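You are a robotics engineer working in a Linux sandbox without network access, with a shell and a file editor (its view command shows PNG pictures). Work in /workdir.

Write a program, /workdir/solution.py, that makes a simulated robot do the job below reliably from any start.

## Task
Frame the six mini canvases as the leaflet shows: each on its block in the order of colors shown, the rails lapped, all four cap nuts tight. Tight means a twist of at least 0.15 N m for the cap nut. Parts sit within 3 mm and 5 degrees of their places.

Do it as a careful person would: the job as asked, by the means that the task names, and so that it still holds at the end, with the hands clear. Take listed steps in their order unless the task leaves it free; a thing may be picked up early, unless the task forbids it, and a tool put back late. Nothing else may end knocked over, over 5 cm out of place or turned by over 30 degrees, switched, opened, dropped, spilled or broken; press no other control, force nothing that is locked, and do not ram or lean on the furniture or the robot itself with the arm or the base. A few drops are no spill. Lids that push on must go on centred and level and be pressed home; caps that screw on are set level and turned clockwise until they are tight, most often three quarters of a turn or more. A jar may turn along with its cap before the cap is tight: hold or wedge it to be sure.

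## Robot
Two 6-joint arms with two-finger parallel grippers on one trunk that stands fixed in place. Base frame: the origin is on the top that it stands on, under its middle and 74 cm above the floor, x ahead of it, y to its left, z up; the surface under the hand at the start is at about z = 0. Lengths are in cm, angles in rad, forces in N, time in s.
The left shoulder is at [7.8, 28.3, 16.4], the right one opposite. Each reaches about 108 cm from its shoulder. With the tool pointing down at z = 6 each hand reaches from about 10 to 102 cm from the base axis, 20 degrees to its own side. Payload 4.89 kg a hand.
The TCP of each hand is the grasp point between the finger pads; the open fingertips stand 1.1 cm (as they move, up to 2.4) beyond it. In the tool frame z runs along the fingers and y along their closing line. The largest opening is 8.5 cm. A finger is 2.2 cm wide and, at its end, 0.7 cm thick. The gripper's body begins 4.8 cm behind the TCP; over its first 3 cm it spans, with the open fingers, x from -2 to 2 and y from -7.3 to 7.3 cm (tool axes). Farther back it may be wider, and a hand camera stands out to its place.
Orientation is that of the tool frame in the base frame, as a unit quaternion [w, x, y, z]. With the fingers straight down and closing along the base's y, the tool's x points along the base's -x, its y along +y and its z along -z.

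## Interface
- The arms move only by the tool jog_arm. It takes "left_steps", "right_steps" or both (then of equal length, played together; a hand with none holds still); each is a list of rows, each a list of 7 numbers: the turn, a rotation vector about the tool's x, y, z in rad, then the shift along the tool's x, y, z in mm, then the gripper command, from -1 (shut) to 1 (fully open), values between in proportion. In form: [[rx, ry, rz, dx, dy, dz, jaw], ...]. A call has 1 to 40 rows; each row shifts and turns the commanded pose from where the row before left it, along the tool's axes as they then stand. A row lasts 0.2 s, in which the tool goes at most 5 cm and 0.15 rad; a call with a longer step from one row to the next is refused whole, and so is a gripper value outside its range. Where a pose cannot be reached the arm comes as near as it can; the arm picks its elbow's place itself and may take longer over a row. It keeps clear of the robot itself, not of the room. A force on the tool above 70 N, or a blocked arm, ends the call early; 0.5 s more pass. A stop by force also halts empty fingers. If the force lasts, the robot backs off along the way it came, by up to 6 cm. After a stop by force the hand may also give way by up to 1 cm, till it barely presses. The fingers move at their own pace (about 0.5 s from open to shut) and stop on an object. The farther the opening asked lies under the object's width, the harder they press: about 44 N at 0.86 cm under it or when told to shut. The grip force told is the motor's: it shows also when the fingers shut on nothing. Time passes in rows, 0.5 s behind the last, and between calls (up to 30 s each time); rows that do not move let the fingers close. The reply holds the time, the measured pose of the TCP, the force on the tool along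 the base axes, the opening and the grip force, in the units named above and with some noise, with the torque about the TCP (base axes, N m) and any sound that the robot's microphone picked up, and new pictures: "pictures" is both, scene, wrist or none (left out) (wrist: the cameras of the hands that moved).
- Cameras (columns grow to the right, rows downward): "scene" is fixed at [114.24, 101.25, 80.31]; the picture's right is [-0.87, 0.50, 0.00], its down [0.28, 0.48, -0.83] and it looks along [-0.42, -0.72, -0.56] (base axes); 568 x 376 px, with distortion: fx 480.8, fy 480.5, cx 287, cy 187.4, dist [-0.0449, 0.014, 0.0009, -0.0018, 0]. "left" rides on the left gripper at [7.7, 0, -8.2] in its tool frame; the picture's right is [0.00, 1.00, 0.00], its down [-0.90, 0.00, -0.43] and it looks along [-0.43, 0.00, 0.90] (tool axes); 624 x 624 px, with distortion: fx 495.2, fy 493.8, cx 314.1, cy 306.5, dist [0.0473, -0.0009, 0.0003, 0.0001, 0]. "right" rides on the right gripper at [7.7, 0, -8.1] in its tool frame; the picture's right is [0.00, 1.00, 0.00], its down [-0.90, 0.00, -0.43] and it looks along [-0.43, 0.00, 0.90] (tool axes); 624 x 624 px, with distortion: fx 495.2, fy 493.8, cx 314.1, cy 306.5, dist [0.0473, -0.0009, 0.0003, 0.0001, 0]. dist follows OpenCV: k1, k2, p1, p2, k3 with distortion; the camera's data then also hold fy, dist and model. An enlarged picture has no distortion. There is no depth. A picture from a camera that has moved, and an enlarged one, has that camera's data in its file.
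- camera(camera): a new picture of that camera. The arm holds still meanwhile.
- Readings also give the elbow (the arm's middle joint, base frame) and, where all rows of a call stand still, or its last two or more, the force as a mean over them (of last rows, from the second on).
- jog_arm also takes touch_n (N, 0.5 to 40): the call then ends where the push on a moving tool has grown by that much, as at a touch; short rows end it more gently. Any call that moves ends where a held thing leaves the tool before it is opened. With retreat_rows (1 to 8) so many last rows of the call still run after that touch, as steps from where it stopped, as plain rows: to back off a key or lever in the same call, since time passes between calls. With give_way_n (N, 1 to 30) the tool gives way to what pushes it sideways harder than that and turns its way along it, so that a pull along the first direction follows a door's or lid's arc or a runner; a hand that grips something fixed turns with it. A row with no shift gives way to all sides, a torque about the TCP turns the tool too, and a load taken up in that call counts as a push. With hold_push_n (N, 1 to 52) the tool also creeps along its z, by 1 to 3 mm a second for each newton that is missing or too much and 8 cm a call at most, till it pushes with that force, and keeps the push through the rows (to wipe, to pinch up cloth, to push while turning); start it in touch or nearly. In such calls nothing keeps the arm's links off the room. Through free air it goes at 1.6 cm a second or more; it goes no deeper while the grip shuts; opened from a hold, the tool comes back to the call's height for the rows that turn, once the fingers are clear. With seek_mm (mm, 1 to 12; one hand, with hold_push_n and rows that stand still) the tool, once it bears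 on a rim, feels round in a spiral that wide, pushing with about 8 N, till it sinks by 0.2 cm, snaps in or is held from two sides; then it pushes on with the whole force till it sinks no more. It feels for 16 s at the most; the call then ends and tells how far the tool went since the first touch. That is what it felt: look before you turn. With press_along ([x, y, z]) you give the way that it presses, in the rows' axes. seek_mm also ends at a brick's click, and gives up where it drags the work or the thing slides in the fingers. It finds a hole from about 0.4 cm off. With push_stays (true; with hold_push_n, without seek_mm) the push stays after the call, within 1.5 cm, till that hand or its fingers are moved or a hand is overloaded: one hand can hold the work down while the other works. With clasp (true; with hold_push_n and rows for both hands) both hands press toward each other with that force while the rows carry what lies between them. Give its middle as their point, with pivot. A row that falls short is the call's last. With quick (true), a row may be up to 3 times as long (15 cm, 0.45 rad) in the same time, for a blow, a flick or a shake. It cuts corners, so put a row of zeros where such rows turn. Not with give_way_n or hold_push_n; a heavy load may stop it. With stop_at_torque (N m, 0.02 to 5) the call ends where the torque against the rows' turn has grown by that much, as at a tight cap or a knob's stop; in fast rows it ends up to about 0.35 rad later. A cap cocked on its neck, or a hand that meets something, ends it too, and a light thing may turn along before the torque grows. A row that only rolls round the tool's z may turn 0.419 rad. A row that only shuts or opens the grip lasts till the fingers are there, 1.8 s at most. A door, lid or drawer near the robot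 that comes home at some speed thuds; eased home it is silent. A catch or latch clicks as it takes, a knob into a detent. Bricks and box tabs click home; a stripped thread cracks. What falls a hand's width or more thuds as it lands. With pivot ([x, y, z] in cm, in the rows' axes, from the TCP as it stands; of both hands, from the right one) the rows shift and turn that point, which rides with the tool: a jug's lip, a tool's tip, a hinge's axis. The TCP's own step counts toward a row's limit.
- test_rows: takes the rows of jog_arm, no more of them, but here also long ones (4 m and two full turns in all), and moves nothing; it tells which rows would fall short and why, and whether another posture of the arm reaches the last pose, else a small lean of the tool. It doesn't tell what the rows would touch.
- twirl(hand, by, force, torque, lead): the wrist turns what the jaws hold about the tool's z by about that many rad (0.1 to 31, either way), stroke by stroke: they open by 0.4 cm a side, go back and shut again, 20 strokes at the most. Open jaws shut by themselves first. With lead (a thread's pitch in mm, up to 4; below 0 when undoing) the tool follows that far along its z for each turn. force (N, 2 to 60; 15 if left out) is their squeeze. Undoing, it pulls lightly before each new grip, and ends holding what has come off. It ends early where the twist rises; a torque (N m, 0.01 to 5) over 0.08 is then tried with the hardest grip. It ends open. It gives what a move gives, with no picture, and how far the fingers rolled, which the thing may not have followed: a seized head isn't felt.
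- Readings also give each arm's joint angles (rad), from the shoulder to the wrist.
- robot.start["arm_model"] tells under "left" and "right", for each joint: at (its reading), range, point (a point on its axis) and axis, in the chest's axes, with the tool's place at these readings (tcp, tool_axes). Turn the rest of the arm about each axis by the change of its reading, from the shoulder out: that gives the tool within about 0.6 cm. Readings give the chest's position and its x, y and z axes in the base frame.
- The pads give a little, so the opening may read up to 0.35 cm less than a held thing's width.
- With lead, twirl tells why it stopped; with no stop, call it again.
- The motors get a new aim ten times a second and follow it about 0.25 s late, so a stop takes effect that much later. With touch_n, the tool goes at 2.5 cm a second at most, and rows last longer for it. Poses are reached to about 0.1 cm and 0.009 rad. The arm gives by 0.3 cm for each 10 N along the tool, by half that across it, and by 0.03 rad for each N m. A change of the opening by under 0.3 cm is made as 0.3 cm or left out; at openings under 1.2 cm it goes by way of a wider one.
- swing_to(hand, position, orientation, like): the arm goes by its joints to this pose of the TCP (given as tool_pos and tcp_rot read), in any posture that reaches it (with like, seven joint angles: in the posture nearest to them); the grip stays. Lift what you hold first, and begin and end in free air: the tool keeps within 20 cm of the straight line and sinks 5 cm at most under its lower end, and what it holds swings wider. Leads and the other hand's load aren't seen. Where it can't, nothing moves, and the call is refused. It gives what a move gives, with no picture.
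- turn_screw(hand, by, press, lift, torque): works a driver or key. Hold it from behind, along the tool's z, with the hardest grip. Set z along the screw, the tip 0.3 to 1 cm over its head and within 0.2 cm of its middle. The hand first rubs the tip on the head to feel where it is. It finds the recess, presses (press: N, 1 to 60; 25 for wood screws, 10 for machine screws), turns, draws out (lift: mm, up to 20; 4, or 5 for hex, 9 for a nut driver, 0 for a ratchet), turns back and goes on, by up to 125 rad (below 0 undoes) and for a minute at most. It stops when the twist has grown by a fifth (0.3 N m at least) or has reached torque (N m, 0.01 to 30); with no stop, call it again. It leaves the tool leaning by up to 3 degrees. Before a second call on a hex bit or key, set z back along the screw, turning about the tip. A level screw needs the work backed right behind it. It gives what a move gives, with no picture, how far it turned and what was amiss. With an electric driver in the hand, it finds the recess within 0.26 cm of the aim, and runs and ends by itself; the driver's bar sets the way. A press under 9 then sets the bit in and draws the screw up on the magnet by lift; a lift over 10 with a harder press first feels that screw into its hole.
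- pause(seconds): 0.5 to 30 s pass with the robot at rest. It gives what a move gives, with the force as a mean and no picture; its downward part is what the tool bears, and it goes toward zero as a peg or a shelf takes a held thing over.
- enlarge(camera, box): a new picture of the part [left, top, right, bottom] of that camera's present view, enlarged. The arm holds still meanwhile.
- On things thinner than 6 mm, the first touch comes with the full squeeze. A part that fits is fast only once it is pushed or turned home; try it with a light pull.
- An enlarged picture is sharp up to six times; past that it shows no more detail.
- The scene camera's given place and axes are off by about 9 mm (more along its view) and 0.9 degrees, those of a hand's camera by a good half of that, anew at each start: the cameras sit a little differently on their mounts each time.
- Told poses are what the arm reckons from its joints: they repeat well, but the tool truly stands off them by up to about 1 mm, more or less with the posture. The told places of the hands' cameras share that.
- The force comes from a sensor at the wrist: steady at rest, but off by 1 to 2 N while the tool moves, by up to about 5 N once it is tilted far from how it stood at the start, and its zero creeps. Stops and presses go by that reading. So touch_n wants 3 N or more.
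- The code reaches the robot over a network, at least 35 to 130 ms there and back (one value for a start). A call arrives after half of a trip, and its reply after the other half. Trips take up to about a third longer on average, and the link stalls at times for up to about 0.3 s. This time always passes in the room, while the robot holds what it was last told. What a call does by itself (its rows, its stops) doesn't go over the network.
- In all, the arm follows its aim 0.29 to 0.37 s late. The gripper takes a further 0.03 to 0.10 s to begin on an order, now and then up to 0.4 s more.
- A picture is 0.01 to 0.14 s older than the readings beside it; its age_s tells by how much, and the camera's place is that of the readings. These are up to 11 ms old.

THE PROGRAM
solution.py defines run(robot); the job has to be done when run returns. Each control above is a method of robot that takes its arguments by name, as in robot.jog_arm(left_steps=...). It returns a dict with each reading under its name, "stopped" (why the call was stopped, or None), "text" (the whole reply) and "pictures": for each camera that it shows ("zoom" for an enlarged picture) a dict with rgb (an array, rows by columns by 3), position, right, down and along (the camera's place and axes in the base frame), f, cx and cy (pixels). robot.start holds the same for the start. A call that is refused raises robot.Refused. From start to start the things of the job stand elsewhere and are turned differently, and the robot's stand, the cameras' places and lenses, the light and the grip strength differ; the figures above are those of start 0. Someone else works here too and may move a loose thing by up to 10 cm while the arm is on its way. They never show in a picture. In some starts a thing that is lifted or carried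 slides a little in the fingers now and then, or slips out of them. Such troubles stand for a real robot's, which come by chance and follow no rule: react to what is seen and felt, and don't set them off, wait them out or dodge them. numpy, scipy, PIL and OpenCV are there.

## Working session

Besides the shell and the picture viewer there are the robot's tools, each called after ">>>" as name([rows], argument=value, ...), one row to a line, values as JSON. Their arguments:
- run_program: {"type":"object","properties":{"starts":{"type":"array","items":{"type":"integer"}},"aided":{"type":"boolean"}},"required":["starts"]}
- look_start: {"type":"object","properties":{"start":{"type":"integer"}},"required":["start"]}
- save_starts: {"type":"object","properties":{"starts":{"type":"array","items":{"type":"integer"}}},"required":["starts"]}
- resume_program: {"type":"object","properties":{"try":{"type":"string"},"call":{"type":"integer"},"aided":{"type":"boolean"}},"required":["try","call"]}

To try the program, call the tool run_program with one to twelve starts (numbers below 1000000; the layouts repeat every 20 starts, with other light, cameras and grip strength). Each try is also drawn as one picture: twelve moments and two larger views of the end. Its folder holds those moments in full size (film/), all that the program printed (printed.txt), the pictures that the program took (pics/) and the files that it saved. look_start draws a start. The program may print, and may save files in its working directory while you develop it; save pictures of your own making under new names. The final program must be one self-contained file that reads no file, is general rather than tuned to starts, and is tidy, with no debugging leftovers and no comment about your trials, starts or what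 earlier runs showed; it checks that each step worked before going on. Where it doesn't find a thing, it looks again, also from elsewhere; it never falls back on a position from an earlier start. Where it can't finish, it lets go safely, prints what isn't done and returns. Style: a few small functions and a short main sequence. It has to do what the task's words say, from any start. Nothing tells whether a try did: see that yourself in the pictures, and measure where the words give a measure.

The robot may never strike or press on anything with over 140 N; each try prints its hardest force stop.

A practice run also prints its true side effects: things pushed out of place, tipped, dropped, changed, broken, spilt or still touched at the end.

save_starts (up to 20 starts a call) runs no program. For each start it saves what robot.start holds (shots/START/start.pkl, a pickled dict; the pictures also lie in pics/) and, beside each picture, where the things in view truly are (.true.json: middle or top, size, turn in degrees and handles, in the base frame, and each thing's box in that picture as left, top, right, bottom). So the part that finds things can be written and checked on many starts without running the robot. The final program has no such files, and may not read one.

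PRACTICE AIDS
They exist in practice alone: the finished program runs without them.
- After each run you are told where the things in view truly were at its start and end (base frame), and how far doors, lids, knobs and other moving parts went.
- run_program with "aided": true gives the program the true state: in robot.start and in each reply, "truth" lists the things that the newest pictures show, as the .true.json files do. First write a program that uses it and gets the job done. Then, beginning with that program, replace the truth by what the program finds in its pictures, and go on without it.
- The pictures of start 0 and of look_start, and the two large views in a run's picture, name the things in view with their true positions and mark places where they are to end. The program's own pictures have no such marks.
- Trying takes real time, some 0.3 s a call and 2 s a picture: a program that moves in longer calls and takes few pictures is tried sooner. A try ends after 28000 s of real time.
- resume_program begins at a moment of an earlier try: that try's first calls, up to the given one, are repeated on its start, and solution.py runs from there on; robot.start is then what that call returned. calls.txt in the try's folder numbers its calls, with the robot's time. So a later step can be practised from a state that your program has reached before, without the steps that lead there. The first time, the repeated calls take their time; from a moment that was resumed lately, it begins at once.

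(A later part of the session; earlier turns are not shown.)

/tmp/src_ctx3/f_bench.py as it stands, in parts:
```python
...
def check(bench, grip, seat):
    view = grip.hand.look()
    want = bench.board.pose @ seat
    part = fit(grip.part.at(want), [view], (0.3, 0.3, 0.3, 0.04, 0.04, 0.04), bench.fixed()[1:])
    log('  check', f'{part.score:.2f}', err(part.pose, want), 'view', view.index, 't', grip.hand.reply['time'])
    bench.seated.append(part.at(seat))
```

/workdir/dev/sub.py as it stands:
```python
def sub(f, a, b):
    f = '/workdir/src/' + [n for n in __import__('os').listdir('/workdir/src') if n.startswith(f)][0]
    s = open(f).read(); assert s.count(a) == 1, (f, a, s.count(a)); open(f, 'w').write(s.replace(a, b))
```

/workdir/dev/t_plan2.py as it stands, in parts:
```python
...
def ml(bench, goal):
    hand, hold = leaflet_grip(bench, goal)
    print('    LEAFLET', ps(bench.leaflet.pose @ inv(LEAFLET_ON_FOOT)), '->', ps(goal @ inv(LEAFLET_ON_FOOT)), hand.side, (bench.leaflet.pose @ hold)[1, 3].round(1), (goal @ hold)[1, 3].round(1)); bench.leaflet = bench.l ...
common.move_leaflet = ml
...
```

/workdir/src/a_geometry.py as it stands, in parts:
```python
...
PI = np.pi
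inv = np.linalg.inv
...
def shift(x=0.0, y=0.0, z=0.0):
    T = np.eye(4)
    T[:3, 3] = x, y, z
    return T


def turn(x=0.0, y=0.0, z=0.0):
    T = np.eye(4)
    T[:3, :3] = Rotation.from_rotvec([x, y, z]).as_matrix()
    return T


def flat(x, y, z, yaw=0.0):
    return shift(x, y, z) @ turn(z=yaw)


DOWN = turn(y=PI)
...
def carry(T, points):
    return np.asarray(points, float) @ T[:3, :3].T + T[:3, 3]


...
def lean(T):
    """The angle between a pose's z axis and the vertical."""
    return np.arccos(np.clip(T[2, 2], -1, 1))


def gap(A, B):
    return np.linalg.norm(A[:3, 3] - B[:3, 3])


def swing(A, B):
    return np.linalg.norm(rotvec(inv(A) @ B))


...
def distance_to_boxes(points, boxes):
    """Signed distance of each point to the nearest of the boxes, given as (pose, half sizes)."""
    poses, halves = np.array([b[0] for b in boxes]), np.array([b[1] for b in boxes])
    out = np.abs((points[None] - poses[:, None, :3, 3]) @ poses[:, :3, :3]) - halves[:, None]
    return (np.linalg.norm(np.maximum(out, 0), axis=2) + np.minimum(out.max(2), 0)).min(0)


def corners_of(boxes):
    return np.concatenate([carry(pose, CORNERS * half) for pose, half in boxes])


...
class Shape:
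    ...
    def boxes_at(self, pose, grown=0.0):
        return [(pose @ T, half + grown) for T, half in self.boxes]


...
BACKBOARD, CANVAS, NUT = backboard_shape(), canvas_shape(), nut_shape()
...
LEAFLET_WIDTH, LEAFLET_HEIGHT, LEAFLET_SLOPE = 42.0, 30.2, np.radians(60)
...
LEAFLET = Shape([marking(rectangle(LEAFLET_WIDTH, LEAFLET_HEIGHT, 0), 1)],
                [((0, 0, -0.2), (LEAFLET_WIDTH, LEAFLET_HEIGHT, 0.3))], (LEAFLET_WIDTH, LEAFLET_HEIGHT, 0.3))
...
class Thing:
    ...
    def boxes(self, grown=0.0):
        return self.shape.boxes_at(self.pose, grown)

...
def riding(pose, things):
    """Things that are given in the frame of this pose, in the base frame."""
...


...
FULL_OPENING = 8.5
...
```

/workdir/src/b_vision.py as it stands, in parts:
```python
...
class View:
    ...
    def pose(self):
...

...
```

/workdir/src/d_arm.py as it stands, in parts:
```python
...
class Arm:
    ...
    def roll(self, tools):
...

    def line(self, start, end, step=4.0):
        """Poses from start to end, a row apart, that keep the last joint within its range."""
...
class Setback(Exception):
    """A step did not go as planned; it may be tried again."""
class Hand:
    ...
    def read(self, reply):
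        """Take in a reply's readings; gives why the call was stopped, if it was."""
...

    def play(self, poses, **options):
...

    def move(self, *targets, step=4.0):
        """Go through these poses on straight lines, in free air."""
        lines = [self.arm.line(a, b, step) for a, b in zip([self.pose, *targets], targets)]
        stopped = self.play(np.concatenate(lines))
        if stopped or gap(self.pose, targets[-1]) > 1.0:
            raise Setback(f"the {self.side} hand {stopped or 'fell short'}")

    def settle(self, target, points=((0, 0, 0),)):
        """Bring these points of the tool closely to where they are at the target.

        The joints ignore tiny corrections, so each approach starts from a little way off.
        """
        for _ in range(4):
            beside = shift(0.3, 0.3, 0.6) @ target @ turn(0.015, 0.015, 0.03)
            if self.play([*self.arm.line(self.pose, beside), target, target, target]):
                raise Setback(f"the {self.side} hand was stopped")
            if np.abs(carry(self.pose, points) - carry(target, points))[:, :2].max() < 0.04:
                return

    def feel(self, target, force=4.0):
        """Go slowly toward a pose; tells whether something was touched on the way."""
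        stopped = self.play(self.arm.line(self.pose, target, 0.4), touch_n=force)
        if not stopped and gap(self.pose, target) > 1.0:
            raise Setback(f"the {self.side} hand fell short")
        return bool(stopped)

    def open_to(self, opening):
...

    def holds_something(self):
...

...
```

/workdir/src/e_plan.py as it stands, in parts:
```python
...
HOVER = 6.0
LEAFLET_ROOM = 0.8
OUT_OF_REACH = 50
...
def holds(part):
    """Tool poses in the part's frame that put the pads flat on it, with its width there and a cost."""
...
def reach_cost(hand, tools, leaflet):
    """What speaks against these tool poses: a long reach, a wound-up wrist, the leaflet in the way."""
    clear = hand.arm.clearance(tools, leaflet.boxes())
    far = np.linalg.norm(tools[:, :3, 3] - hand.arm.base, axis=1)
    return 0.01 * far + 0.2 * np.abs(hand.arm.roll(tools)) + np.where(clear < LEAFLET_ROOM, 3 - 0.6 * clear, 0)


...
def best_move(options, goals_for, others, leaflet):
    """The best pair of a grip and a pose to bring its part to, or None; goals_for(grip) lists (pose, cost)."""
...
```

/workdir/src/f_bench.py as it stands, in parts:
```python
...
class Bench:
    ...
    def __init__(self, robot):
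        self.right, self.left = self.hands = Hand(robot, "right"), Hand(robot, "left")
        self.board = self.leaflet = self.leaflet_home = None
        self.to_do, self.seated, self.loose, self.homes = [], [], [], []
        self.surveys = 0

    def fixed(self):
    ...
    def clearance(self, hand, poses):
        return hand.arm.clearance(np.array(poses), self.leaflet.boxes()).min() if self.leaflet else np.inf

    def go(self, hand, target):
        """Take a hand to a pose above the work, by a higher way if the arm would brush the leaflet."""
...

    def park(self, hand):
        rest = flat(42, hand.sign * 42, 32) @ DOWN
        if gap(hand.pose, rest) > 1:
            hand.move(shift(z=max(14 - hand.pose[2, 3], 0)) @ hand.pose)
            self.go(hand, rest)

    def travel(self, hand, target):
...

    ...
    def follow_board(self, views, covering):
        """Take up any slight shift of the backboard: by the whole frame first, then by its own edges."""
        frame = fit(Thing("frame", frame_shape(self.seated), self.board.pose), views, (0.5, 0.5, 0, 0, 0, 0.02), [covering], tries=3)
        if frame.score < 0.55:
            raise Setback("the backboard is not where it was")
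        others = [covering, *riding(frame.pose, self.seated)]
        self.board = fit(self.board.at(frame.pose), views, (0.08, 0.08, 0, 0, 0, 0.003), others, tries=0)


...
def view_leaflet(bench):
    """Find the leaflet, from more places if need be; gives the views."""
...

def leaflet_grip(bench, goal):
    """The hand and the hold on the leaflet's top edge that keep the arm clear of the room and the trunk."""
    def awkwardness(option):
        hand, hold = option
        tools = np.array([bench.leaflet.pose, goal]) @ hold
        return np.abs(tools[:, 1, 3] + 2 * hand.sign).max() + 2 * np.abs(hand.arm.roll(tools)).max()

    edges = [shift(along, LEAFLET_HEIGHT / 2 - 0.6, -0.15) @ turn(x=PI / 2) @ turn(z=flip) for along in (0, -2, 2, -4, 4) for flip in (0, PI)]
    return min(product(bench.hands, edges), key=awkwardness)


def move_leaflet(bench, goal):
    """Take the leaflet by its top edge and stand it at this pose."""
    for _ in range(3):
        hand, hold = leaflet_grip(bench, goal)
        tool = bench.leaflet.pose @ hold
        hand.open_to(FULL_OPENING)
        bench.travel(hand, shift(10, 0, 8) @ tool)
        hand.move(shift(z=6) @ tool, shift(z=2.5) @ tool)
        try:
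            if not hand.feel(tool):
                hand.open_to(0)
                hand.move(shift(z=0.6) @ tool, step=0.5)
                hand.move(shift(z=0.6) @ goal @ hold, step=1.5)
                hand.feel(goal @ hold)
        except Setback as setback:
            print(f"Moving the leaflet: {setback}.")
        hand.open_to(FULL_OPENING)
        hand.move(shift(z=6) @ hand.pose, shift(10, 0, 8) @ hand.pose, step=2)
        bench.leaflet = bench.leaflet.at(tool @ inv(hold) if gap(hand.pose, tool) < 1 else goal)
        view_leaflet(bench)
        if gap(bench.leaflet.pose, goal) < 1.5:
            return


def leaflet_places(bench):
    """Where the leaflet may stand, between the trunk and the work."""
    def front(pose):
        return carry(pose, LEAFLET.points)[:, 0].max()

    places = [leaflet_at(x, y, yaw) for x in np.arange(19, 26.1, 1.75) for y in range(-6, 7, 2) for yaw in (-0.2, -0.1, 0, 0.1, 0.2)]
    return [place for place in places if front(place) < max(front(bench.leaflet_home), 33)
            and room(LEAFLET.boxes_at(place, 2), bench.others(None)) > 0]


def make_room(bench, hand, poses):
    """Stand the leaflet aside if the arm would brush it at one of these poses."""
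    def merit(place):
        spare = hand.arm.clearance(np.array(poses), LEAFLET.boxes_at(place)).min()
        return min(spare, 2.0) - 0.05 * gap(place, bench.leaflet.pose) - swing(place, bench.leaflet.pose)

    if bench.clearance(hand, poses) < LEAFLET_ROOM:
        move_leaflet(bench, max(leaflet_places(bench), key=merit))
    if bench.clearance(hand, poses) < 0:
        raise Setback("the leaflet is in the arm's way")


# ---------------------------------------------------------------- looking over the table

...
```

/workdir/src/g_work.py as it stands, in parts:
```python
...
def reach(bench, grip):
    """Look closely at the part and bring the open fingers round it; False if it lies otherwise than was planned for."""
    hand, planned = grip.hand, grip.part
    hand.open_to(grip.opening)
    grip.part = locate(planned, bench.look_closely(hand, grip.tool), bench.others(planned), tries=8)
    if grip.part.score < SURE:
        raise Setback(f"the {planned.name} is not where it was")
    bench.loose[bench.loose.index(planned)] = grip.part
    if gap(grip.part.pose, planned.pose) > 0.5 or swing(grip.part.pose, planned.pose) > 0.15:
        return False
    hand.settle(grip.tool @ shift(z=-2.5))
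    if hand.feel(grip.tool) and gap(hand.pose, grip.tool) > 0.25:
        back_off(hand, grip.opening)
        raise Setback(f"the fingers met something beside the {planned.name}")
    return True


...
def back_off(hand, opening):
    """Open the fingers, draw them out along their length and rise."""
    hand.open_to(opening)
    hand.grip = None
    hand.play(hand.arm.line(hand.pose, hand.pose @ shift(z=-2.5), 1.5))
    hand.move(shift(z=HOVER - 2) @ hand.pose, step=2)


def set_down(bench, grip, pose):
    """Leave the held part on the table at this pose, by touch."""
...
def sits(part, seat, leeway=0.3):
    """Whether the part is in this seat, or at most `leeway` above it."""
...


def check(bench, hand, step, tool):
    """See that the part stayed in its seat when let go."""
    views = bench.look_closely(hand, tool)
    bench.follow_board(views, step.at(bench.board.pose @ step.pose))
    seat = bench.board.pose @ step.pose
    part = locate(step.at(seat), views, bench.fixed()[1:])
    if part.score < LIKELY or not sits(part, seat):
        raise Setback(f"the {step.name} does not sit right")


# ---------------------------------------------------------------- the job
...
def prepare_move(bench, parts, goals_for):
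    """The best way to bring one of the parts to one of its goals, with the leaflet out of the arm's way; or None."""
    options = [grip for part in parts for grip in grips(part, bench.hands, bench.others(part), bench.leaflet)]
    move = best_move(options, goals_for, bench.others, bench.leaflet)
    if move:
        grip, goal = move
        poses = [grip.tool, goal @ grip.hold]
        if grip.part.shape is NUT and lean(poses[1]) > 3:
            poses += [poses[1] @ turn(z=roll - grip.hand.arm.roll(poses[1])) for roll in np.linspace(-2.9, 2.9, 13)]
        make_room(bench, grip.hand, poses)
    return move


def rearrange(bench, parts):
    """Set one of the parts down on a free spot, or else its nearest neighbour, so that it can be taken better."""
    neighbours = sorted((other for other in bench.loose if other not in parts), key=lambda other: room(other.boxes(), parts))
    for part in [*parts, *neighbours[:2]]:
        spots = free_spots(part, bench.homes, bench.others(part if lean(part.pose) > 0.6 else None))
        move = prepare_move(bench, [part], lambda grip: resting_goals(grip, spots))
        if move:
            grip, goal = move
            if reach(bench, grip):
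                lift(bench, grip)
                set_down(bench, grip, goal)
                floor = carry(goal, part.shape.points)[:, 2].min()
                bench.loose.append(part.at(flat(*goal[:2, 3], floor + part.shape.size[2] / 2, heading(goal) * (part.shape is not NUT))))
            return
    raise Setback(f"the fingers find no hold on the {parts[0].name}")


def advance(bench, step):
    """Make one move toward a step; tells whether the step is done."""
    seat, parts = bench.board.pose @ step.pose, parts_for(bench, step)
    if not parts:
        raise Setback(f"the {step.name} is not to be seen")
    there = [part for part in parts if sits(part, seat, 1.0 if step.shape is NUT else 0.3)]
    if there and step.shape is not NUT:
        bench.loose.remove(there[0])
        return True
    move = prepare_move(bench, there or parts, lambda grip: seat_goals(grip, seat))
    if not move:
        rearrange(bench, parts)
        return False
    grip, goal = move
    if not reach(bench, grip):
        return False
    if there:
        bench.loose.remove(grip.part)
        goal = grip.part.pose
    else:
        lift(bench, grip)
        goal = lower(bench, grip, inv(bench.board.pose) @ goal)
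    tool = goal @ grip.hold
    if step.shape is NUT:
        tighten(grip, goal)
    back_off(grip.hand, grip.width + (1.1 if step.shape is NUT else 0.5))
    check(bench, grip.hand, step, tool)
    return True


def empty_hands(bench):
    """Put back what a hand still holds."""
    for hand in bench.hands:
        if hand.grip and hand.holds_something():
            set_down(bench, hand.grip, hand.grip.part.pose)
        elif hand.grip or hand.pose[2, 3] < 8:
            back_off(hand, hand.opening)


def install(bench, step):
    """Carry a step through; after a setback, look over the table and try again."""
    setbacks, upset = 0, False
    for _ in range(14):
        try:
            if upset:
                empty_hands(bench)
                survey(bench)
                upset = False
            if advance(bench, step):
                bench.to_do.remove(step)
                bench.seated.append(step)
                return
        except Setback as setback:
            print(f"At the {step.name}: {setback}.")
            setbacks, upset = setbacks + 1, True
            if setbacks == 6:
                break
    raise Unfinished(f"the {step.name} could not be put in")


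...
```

View /workdir/dev/v.png

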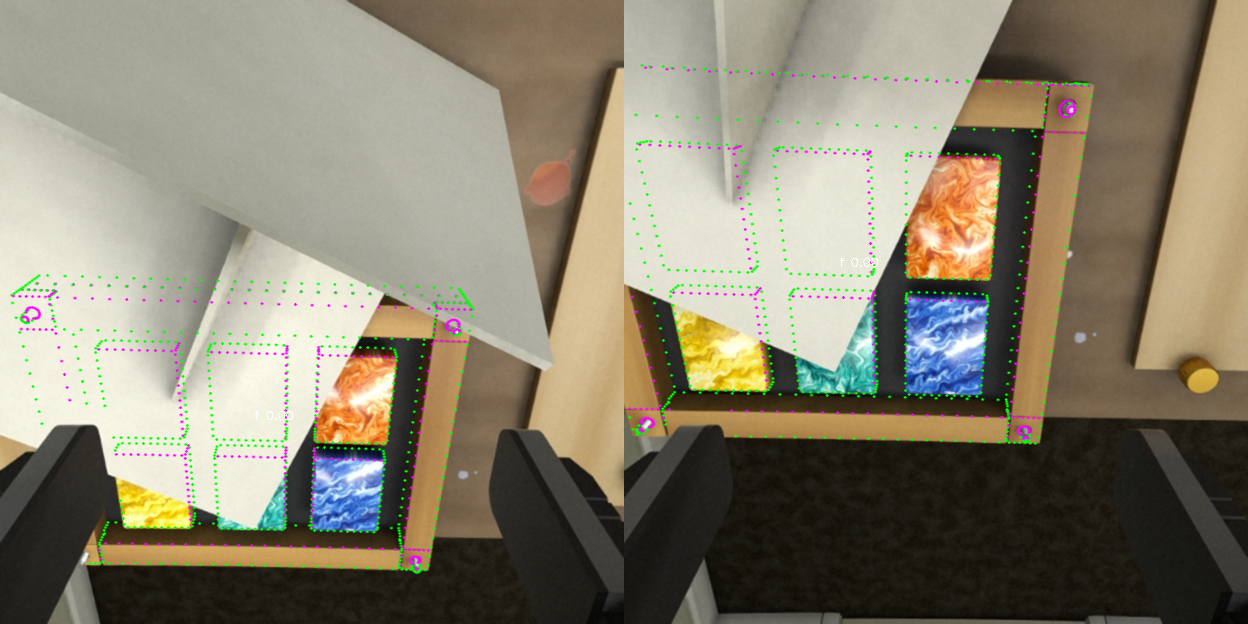

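```bash
cd /workdir/dev && python3 - <<'EOF'
from sub import sub
# reach model
sub('e', '''    """What speaks against these tool poses: a long reach, a wound-up wrist, the leaflet in the way."""
    clear = hand.arm.clearance(tools, leaflet.boxes())
    far = np.linalg.norm(tools[:, :3, 3] - hand.arm.base, axis=1)
    return 0.01 * far + 0.2 * np.abs(hand.arm.roll(tools)) + np.where(clear < LEAFLET_ROOM, 3 - 0.6 * clear, 0)
''', '''    """What speaks against these tool poses: a long reach, a wound-up wrist, the leaflet or the other hand in the way."""
    clear = np.minimum(*(hand.arm.clearance(tools @ shift(z=-back), leaflet.boxes()) for back in (0, HOVER + 2)))
    far = np.linalg.norm(tools[:, :3, 3] - hand.arm.base, axis=1)
    cost = 0.01 * far + 0.2 * np.abs(hand.arm.roll(tools)) + np.where(clear < LEAFLET_ROOM, 3 - 0.6 * clear, 0)
    return cost + OUT_OF_REACH * (hand.sign * tools[:, 1, 3] < -25)
''')
sub('f', "rest = flat(42, hand.sign * 42, 32) @ DOWN", "rest = flat(42, hand.sign * 44, 32) @ DOWN")
sub('f', '''        return hand.arm.clearance(np.array(poses), self.leaflet.boxes()).min() if self.leaflet else np.inf
''', '''        """How far the arm and its load stay from the leaflet at these tool poses."""
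        if not self.leaflet:
            return np.inf
        load = corners_of(hand.grip.part.shape.boxes_at(inv(hand.grip.hold))) if hand.grip else np.zeros((1, 3))
        load_room = distance_to_boxes(np.concatenate([carry(pose, load) for pose in poses]), self.leaflet.boxes())
        return min(hand.arm.clearance(np.array(poses), self.leaflet.boxes()).min(), load_room.min())
''')
sub('f', "if frame.score < 0.55:", "if frame.score < 0.45:")
sub('f', "        self.surveys = 0\n", "        self.surveys, self.tried = 0, []\n")
# leaflet
s = open('/workdir/src/f_bench.py').read()
a, b = s.index('def leaflet_grip'), s.index('def leaflet_places')
s = s[:a] + '''def leaflet_hold(bench, goal):
    """The left hand's hold on the leaflet's top edge: near its middle, but with the wrist beside the trunk."""
    def awkwardness(hold):
        tools = np.array([bench.leaflet.pose, goal]) @ hold
        return 10 * max(-2 - tools[:, 1, 3].min(), 0) + abs(hold[0, 3]) + 2 * np.abs(bench.left.arm.roll(tools)).max()

    edge = shift(0, LEAFLET_HEIGHT / 2 - 0.6, -0.15) @ turn(x=PI / 2)
    return min((shift(along) @ edge @ turn(z=flip) for along in range(-14, 15) for flip in (0, PI)), key=awkwardness)


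def move_leaflet(bench, goal):
    """Take the leaflet by its top edge and stand it at this pose."""
    hand = bench.left
    for _ in range(3):
        hold = leaflet_hold(bench, goal)
        tool = bench.leaflet.pose @ hold
        hand.open_to(FULL_OPENING)
        bench.travel(hand, shift(10, 0, 8) @ tool)
        hand.move(shift(z=5) @ tool, shift(z=2.5) @ tool)
        if not hand.feel(tool):
            hand.open_to(0)
            hand.glide(shift(z=0.6) @ tool, step=0.5)
            hand.glide(shift(z=0.6) @ goal @ hold, step=1.5)
            hand.glide(shift(z=-0.6) @ hand.pose, step=0.4, touch_n=4)
            hand.open_to(FULL_OPENING)
        hand.glide(shift(z=5) @ hand.pose, step=2)
        hand.glide(shift(10, 0, 3) @ hand.pose)
        view_leaflet(bench)
        if gap(bench.leaflet.pose, goal) < 1.5:
            return
    raise Setback("the leaflet does not come along")


''' + s[b:]
a, b = s.index('def make_room'), s.index('# ---------------------------------------------------------------- looking over')
s = s[:a] + '''def make_room(bench, hand, poses, later=()):
    """Stand the leaflet aside if the arm would brush it at one of these poses; best so that the later ones are free too."""
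    def merit(place):
        spare = hand.arm.clearance(np.array([*poses, *later]), LEAFLET.boxes_at(place))
        return (min(*spare[:len(poses)], 2.0) + 0.3 * np.clip(spare[len(poses):], -2, 1.5).sum()
                - 0.05 * gap(place, bench.leaflet.pose) - swing(place, bench.leaflet.pose))

    if bench.clearance(hand, poses) < LEAFLET_ROOM:
        move_leaflet(bench, max(leaflet_places(bench), key=merit, default=bench.leaflet.pose))
    if bench.clearance(hand, poses) < 0:
        raise Setback("the leaflet is in the arm's way")


''' + s[b:]
open('/workdir/src/f_bench.py', 'w').write(s)
sub('d', '''    def move(self, *targets, step=4.0):
        """Go through these poses on straight lines, in free air."""
        lines = [self.arm.line(a, b, step) for a, b in zip([self.pose, *targets], targets)]
        stopped = self.play(np.concatenate(lines))
        if stopped or gap(self.pose, targets[-1]) > 1.0:
            raise Setback(f"the {self.side} hand {stopped or 'fell short'}")
''', '''    def glide(self, *targets, step=4.0, **options):
        """Go through these poses on straight lines, as far as the arm gets; gives why it was stopped, if it was."""
        return self.play(np.concatenate([self.arm.line(a, b, step) for a, b in zip([self.pose, *targets], targets)]), **options)

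    def move(self, *targets, step=4.0):
        """Go through these poses in free air, and insist on arriving."""
        stopped = self.glide(*targets, step=step)
        if stopped or gap(self.pose, targets[-1]) > 1.0:
            raise Setback(f"the arm {stopped or 'fell short'}")
''')
sub('d', '''        stopped = self.play(self.arm.line(self.pose, target, 0.4), touch_n=force)
        if not stopped and gap(self.pose, target) > 1.0:
            raise Setback(f"the {self.side} hand fell short")
''', '''        stopped = self.glide(target, step=0.4, touch_n=force)
        if not stopped and gap(self.pose, target) > 1.0:
            raise Setback("the arm fell short")
''')
sub('d', '''            if self.play([*self.arm.line(self.pose, beside), target, target, target]):
                raise Setback(f"the {self.side} hand was stopped")
''', '''            stopped = self.play([*self.arm.line(self.pose, beside), target, target, target])
            if stopped or gap(self.pose, target) > 1.0:
                raise Setback(f"the arm {stopped or 'fell short'}")
''')
sub('g', "    hand.play(hand.arm.line(hand.pose, hand.pose @ shift(z=-2.5), 1.5))\n", "    hand.glide(hand.pose @ shift(z=-2.5), step=1.5)\n")
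# choice of moves
sub('g', '''    move = best_move(options, goals_for, bench.others, bench.leaflet)
    if move:
        grip, goal = move
        poses = [grip.tool, goal @ grip.hold]
        if grip.part.shape is NUT and lean(poses[1]) > 3:
            poses += [poses[1] @ turn(z=roll - grip.hand.arm.roll(poses[1])) for roll in np.linspace(-2.9, 2.9, 13)]
        make_room(bench, grip.hand, poses)
    return move
''', '''    for grip, (hand, tool) in product(options, bench.tried):
        grip.cost += 1.5 * (grip.hand is hand and gap(grip.tool, tool) < 1 and swing(grip.tool, tool) < 0.6)
    move = best_move(options, goals_for, bench.others, bench.leaflet)
    if move:
        grip, goal = move
        poses = [grip.tool, goal @ grip.hold]
        if grip.part.shape is NUT and lean(poses[1]) > 3:
            poses += [poses[1] @ turn(z=roll - grip.hand.arm.roll(poses[1])) for roll in np.linspace(-2.9, 2.9, 13)]
        alike = [thing for thing in bench.loose + riding(bench.board.pose, bench.to_do) if thing.shape is grip.part.shape]
        bench.tried.append((grip.hand, grip.tool))
        make_room(bench, grip.hand, poses, [shift(z=2) @ shift(*thing.pose[:3, 3]) @ DOWN for thing in alike])
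    return move
''')
sub('g', '''    if gap(grip.part.pose, planned.pose) > 0.5 or swing(grip.part.pose, planned.pose) > 0.15:
        return False
''', '''    if gap(grip.part.pose, planned.pose) > 0.5 or swing(grip.part.pose, planned.pose) > 0.15:
        bench.tried.pop()
        return False
''')
sub('g', '''    """See that the part stayed in its seat when let go."""''', '''    """See that the part stayed in its seat when let go; gives it as it sits."""''')
sub('g', '''        raise Setback(f"the {step.name} does not sit right")
''', '''        raise Setback(f"the {step.name} does not sit right")
    return part
''')
sub('g', '''"""Make one move toward a step; tells whether the step is done."""''', '''"""Make one move toward a step; gives the seated part if the step is done."""''')
sub('g', '''        bench.loose.remove(there[0])
        return True
''', '''        bench.loose.remove(there[0])
        return there[0]
''')
sub('g', '''        rearrange(bench, parts)
        return False
    grip, goal = move
    if not reach(bench, grip):
        return False
''', '''        rearrange(bench, parts)
        return None
    grip, goal = move
    if not reach(bench, grip):
        return None
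''')
sub('g', '''    check(bench, grip.hand, step, tool)
    return True
''', '''    return check(bench, grip.hand, step, tool)
''')
sub('g', '''            if advance(bench, step):
                bench.to_do.remove(step)
                bench.seated.append(step)
                return
''', '''            part = advance(bench, step)
            if part:
                bench.to_do.remove(step)
                bench.seated += riding(inv(bench.board.pose), [part])
                return
''')
sub('g', "    setbacks, upset = 0, False\n", "    setbacks, upset, bench.tried = 0, False, []\n")
sub('g', '''    """Put back what a hand still holds."""
    for hand in bench.hands:
        if hand.grip and hand.holds_something():
            set_down(bench, hand.grip, hand.grip.part.pose)
        elif hand.grip or hand.pose[2, 3] < 8:
            back_off(hand, hand.opening)
''', '''    """Put back what a hand still holds, or else set it down gently where it is."""
    for hand in bench.hands:
        if hand.grip and hand.holds_something():
            try:
                set_down(bench, hand.grip, hand.grip.part.pose)
            except Setback:
                hand.glide(shift(z=-hand.pose[2, 3]) @ hand.pose, step=0.4, touch_n=4)
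        if hand.grip or hand.pose[2, 3] < 7:
            back_off(hand, hand.opening + 0.5)
''')
EOF
sed -i 's/hand, hold = leaflet_grip(bench, goal)/hand, hold = bench.left, leaflet_hold(bench, goal)/; s/hand.side, (bench.leaflet.pose @ hold)/hold[0, 3], (bench.leaflet.pose @ hold)/' t_plan2.py
(OMP_NUM_THREADS=1 python3 t_plan2.py $(seq 20 29) > /tmp/p1.log 2>&1 &); OMP_NUM_THREADS=1 python3 t_plan2.py $(seq 30 39) > /tmp/p2.log 2>&1; sleep 20; cat /tmp/p1.log /tmp/p2.log | sed -e 's/ z -\?0\.00 -\?0\.00 / z/g' -e 's/orange.*//' -e 's/hold \[[^]]*\]//' | cut -c1-175
```

```text
20
    seat canvas left 2.4 [57.6 31.5 1.50|93 z1.00]  8.100000000000001 tool [57.0 31.5 3.12|-177 z 0.38 0.02 -0.92] -> [63.6 -2.5 4.19|-174 z 0.38 0.04 -0.92] 
    LEAFLET [24.0 3.6 0.00|101 z1.00] -> [26.0 2.0 0.00|90 z1.00] 0.0 2.6 2.0
    seat cap nut left 3.3 [65.8 28.3 1.60|0 z1.00]  3.2 tool [65.8 28.3 3.63|180 z-1.00] -> [45.4 -10.5 6.13|141 z-1.00] 
    stage cap nut left 1.0 [74.9 38.8 1.06|-179 z 1.00 0.01 -0.00]  3.2 tool [75.7 38.8 2.94|-179 z -0.38 -0.00 -0.92] -> [56.5 31.5 3.71|-177 z 0.55 0.03 -0.83] [57.6 31.5 2.
    llllllrrrrllll 
21
    LEAFLET [20.0 6.6 0.00|88 z1.00] -> [20.8 2.0 0.00|84 z1.00] 0.0 6.8 2.5
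    seat canvas left 4.6 [55.5 39.6 1.44|-180 z1.00]  6.100000000000001 tool [55.5 39.6 3.24|-180 z-1.00] -> [49.3 -3.5 4.38|78 z-1.00] 
    stage cap nut left 0.7 [70.0 24.0 0.88|174 z 0.99 -0.10 -0.00]  3.2 tool [70.0 24.0 2.91|174 z-1.00] -> [53.2 29.6 3.49|-125 z 0.40 0.58 -0.71] [54.0 30.8 2.06|55 z 0.40 0
    rlllllrrrrllll 
22
    LEAFLET [23.4 -10.0 -0.00|81 z1.00] -> [24.2 -6.0 0.00|90 z1.00] 8.0 -1.3 2.0
    seat long rail right 4.4 [54.5 -40.0 1.91|-180 z1.00]  3.300000000000004 tool [47.9 -40.0 4.33|-180 z-1.00] -> [67.0 -8.6 4.82|-103 z-1.00] 
    stage cap nut left 1.2 [66.0 17.2 0.99|-97 z -0.11 -0.99 0.00]  3.2 tool [65.9 16.4 2.87|83 z 0.04 0.38 -0.92] -> [55.8 30.7 3.71|-176 z 0.55 0.03 -0.83] [56.9 30.8 2.02|4
    llllllrrrrllll 
23
    stage short rail right 1.6 [54.7 -15.1 1.09|175 z 0.10 1.00 0.00]  3.100000000000003 tool [50.5 -14.7 3.93|175 z-1.00] -> [49.0 -28.5 4.09|177 z 0.05 0.81 -0.59] [53.3 -26
    stage cap nut left 1.0 [70.0 22.0 0.94|178 z 1.00 -0.04 -0.00]  3.2 tool [70.8 22.0 2.82|178 z -0.38 0.01 -0.92] -> [54.4 31.0 3.69|-180 z 0.55 0.00 -0.83] [55.5 31.0 2.00
    llllllrrrrllll 
24
    seat long rail right 3.1 [49.8 -37.2 1.99|179 z1.00]  2.7000000000000037 tool [43.2 -37.1 4.92|179 z-1.00] -> [60.8 -6.2 5.32|-88 z-1.00] 
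    LEAFLET [25.4 10.0 -0.00|90 z1.00] -> [24.2 2.0 0.00|90 z1.00] 0.0 10.0 2.0
    seat cap nut left 3.6 [67.5 39.2 1.54|0 z1.00]  3.2 tool [67.5 39.2 3.57|-165 z-1.00] -> [60.0 13.0 6.13|167 z-1.00] 
    stage cap nut left 1.0 [70.0 34.8 0.93|-170 z 0.98 0.17 -0.00]  3.2 tool [70.8 34.9 2.80|-170 z -0.38 -0.07 -0.92] -> [54.5 30.9 3.72|-180 z 0.55 0.00 -0.83] [55.6 30.9 2.
    llllllrrrrllll 
25
    stage cap nut left 1.1 [74.7 27.1 0.96|-11 z 0.98 -0.18 0.00]  3.2 tool [75.5 27.0 2.84|169 z -0.38 0.07 -0.92] -> [59.3 30.9 3.68|-180 z 0.55 0.00 -0.83] [60.5 30.9 1.99|
    stage cap nut left 1.1 [74.5 18.1 0.99|146 z 0.82 -0.57 -0.00]  3.2 tool [75.1 17.6 2.87|146 z -0.32 0.22 -0.92] -> [59.3 30.9 3.68|-180 z 0.55 0.00 -0.83] [60.5 30.9 1.99
    llllllrrrrllll 
26
    seat long rail right 3.4 [54.5 -21.7 1.91|179 z1.00]  2.7000000000000037 tool [47.9 -21.6 4.83|179 z-1.00] -> [50.4 -6.0 5.32|-158 z-1.00] 
    llllllrrlrllll 
27
    LEAFLET [25.1 0.3 0.00|80 z1.00] -> [20.8 -6.0 0.00|96 z1.00] 5.0 6.2 -1.6
    llllllrlrrllll 
28
    LEAFLET [19.3 -4.3 0.00|82 z1.00] -> [20.8 -4.0 0.00|96 z1.00] 3.0 -0.6 -1.5
    seat long rail right 3.8 [52.2 -39.1 1.79|-179 z1.00]  3.300000000000004 tool [45.6 -39.2 4.21|-179 z-1.00] -> [65.8 -6.9 4.82|-91 z-1.00] 
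    lllllllrrrllll 
29
    LEAFLET [24.2 10.8 -0.00|77 z1.00] -> [24.2 -4.0 0.00|79 z1.00] 1.0 13.0 -2.0
    stage cap nut left 1.1 [74.9 38.4 0.93|-5 z 1.00 -0.08 0.00]  3.2 tool [75.6 38.4 2.80|175 z -0.38 0.03 -0.92] -> [59.3 31.1 3.70|-180 z 0.55 0.00 -0.83] [60.5 31.1 2.01|0
    llllllrrrrllll 
30
    LEAFLET [20.0 8.8 -0.00|89 z1.00] -> [22.5 2.0 0.00|90 z1.00] 0.0 8.9 2.0
    seat canvas left 4.9 [55.5 39.6 1.51|0 z1.00]  6.1 tool [55.5 39.6 3.32|-180 z-1.00] -> [50.6 1.3 4.38|-178 z-1.00] 
    stage cap nut left 0.8 [56.8 17.6 0.97|94 z 0.07 -1.00 -0.00]  3.2 tool [56.8 17.6 3.00|94 z-1.00] -> [57.9 31.5 3.54|158 z 0.66 -0.26 -0.71] [59.2 30.9 2.11|-22 z 0.66 -0
    llllllrrrrllll 
31
    seat canvas left 3.8 [57.7 39.2 1.49|164 z1.00]  8.100000000000001 tool [57.2 37.3 3.11|74 z 0.10 0.37 -0.92] -> [52.0 -0.7 4.19|77 z 0.08 0.37 -0.92] 
    LEAFLET [21.0 11.6 0.00|86 z1.00] -> [20.8 -0.0 0.00|84 z1.00] 0.0 11.9 0.5
    seat cap nut left 3.9 [62.2 32.6 1.61|0 z1.00]  3.2 tool [62.2 32.6 3.64|180 z-1.00] -> [43.8 -9.7 6.13|137 z-1.00] 
    stage cap nut left 0.7 [69.8 19.8 0.97|0 z 1.00 0.00 0.00]  3.2 tool [69.8 19.8 3.00|-180 z-1.00] -> [54.1 30.4 3.57|-150 z 0.61 0.36 -0.71] [55.4 31.1 2.14|30 z 0.61 0.36
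    llllllrrrrllll 
32
    stage cap nut left 1.0 [70.0 40.2 0.95|-179 z 1.00 0.02 -0.00]  3.2 tool [70.8 40.2 2.82|-179 z -0.38 -0.01 -0.92] -> [54.4 31.0 3.71|-180 z 0.55 0.00 -0.83] [55.5 31.0 2.
    llllllrrrrllll 
33
    LEAFLET [25.3 6.4 -0.00|103 z1.00] -> [24.2 2.0 0.00|101 z1.00] 0.0 5.2 1.0
    seat canvas left 4.0 [60.5 44.3 1.55|-180 z1.00]  6.100000000000001 tool [60.5 44.3 3.36|-180 z-1.00] -> [50.9 4.9 4.38|-178 z-1.00] 
    LEAFLET [24.2 2.0 0.00|101 z1.00] -> [26.0 2.0 0.00|96 z1.00] 0.0 1.0 1.5
    llllllrrrrllll 
34
    llllllrrrrllll 
35
    stage cap nut left 1.2 [67.1 17.3 0.95|87 z -0.06 -1.00 -0.00]  3.2 tool [67.1 16.5 2.82|87 z 0.02 0.38 -0.92] -> [54.3 31.0 3.75|-180 z 0.55 0.00 -0.83] [55.5 31.0 2.06|0
    llllllrrrrllll 
36
    seat canvas left 2.5 [54.5 18.4 1.37|-180 z -0.01 -0.28 0.96]  8.100000000000001 tool [54.5 18.6 3.11|90 z 0.01 -0.11 -0.99] -> [53.9 -6.2 4.19|97 z 0.05 -0.38 -0.92] 
    stage cap nut left 1.0 [70.1 30.8 0.96|-172 z 0.99 0.13 -0.00]  3.2 tool [70.9 30.9 2.84|-172 z -0.38 -0.05 -0.92] -> [54.5 31.0 3.74|180 z 0.55 -0.00 -0.83] [55.6 31.0 2.
    stage cap nut left 0.9 [60.4 17.1 1.01|84 z -0.10 -0.99 -0.00]  3.2 tool [60.4 17.1 3.03|84 z-1.00] -> [54.9 32.2 3.54|120 z 0.35 -0.61 -0.71] [55.6 31.0 2.11|-60 z 0.35 -
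    llllllrrrrrlll 
37
    LEAFLET [19.1 -3.1 -0.00|82 z1.00] -> [19.0 -0.0 0.00|84 z1.00] 1.0 -1.4 1.5
    seat long rail right 4.1 [49.5 -38.7 1.94|173 z1.00]  3.300000000000004 tool [41.5 -37.7 4.36|173 z-1.00] -> [60.3 -9.2 4.82|-92 z-1.00] 
    LEAFLET [19.0 -0.0 0.00|84 z1.00] -> [20.8 -2.0 0.00|84 z1.00] 0.0 0.5 -1.5
    seat cap nut left 4.4 [66.8 18.2 0.92|-93 z -0.03 -0.58 0.81]  3.2 tool [66.8 17.0 2.62|87 z 0.03 0.58 -0.81] -> [61.1 11.5 6.19|163 z-1.00] 
    stage cap nut left 1.0 [69.9 32.9 0.94|177 z 1.00 -0.06 -0.00]  3.2 tool [70.7 32.9 2.82|177 z -0.38 0.02 -0.92] -> [43.6 30.5 3.74|-150 z 0.48 0.28 -0.83] [44.6 31.0 2.05
    llllllrrrrllll 
38
    LEAFLET [22.6 12.8 0.00|89 z1.00] -> [22.5 2.0 0.00|90 z1.00] 0.0 12.9 2.0
    seat canvas left 4.4 [55.5 44.5 1.50|0 z1.00]  6.1 tool [55.5 44.5 3.31|-180 z-1.00] -> [50.5 3.9 4.38|-177 z-1.00] 
    llllllrrrrllll 
39
    LEAFLET [19.7 -5.5 -0.00|86 z1.00] -> [20.8 -2.0 0.00|90 z1.00] 4.0 -1.2 2.0
    seat long rail right 4.6 [55.9 -39.1 1.89|13 z1.00]  3.3000000000000003 tool [49.4 -40.6 4.31|-167 z-1.00] -> [57.2 -3.4 4.82|-87 z-1.00] 
    stage cap nut left 1.0 [69.9 39.1 0.89|176 z 1.00 -0.07 -0.00]  3.2 tool [70.7 39.0 2.77|176 z -0.38 0.03 -0.92] -> [54.3 31.1 3.73|-180 z 0.55 0.00 -0.83] [55.4 31.1 2.04
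    llllllrrrrllll 
```

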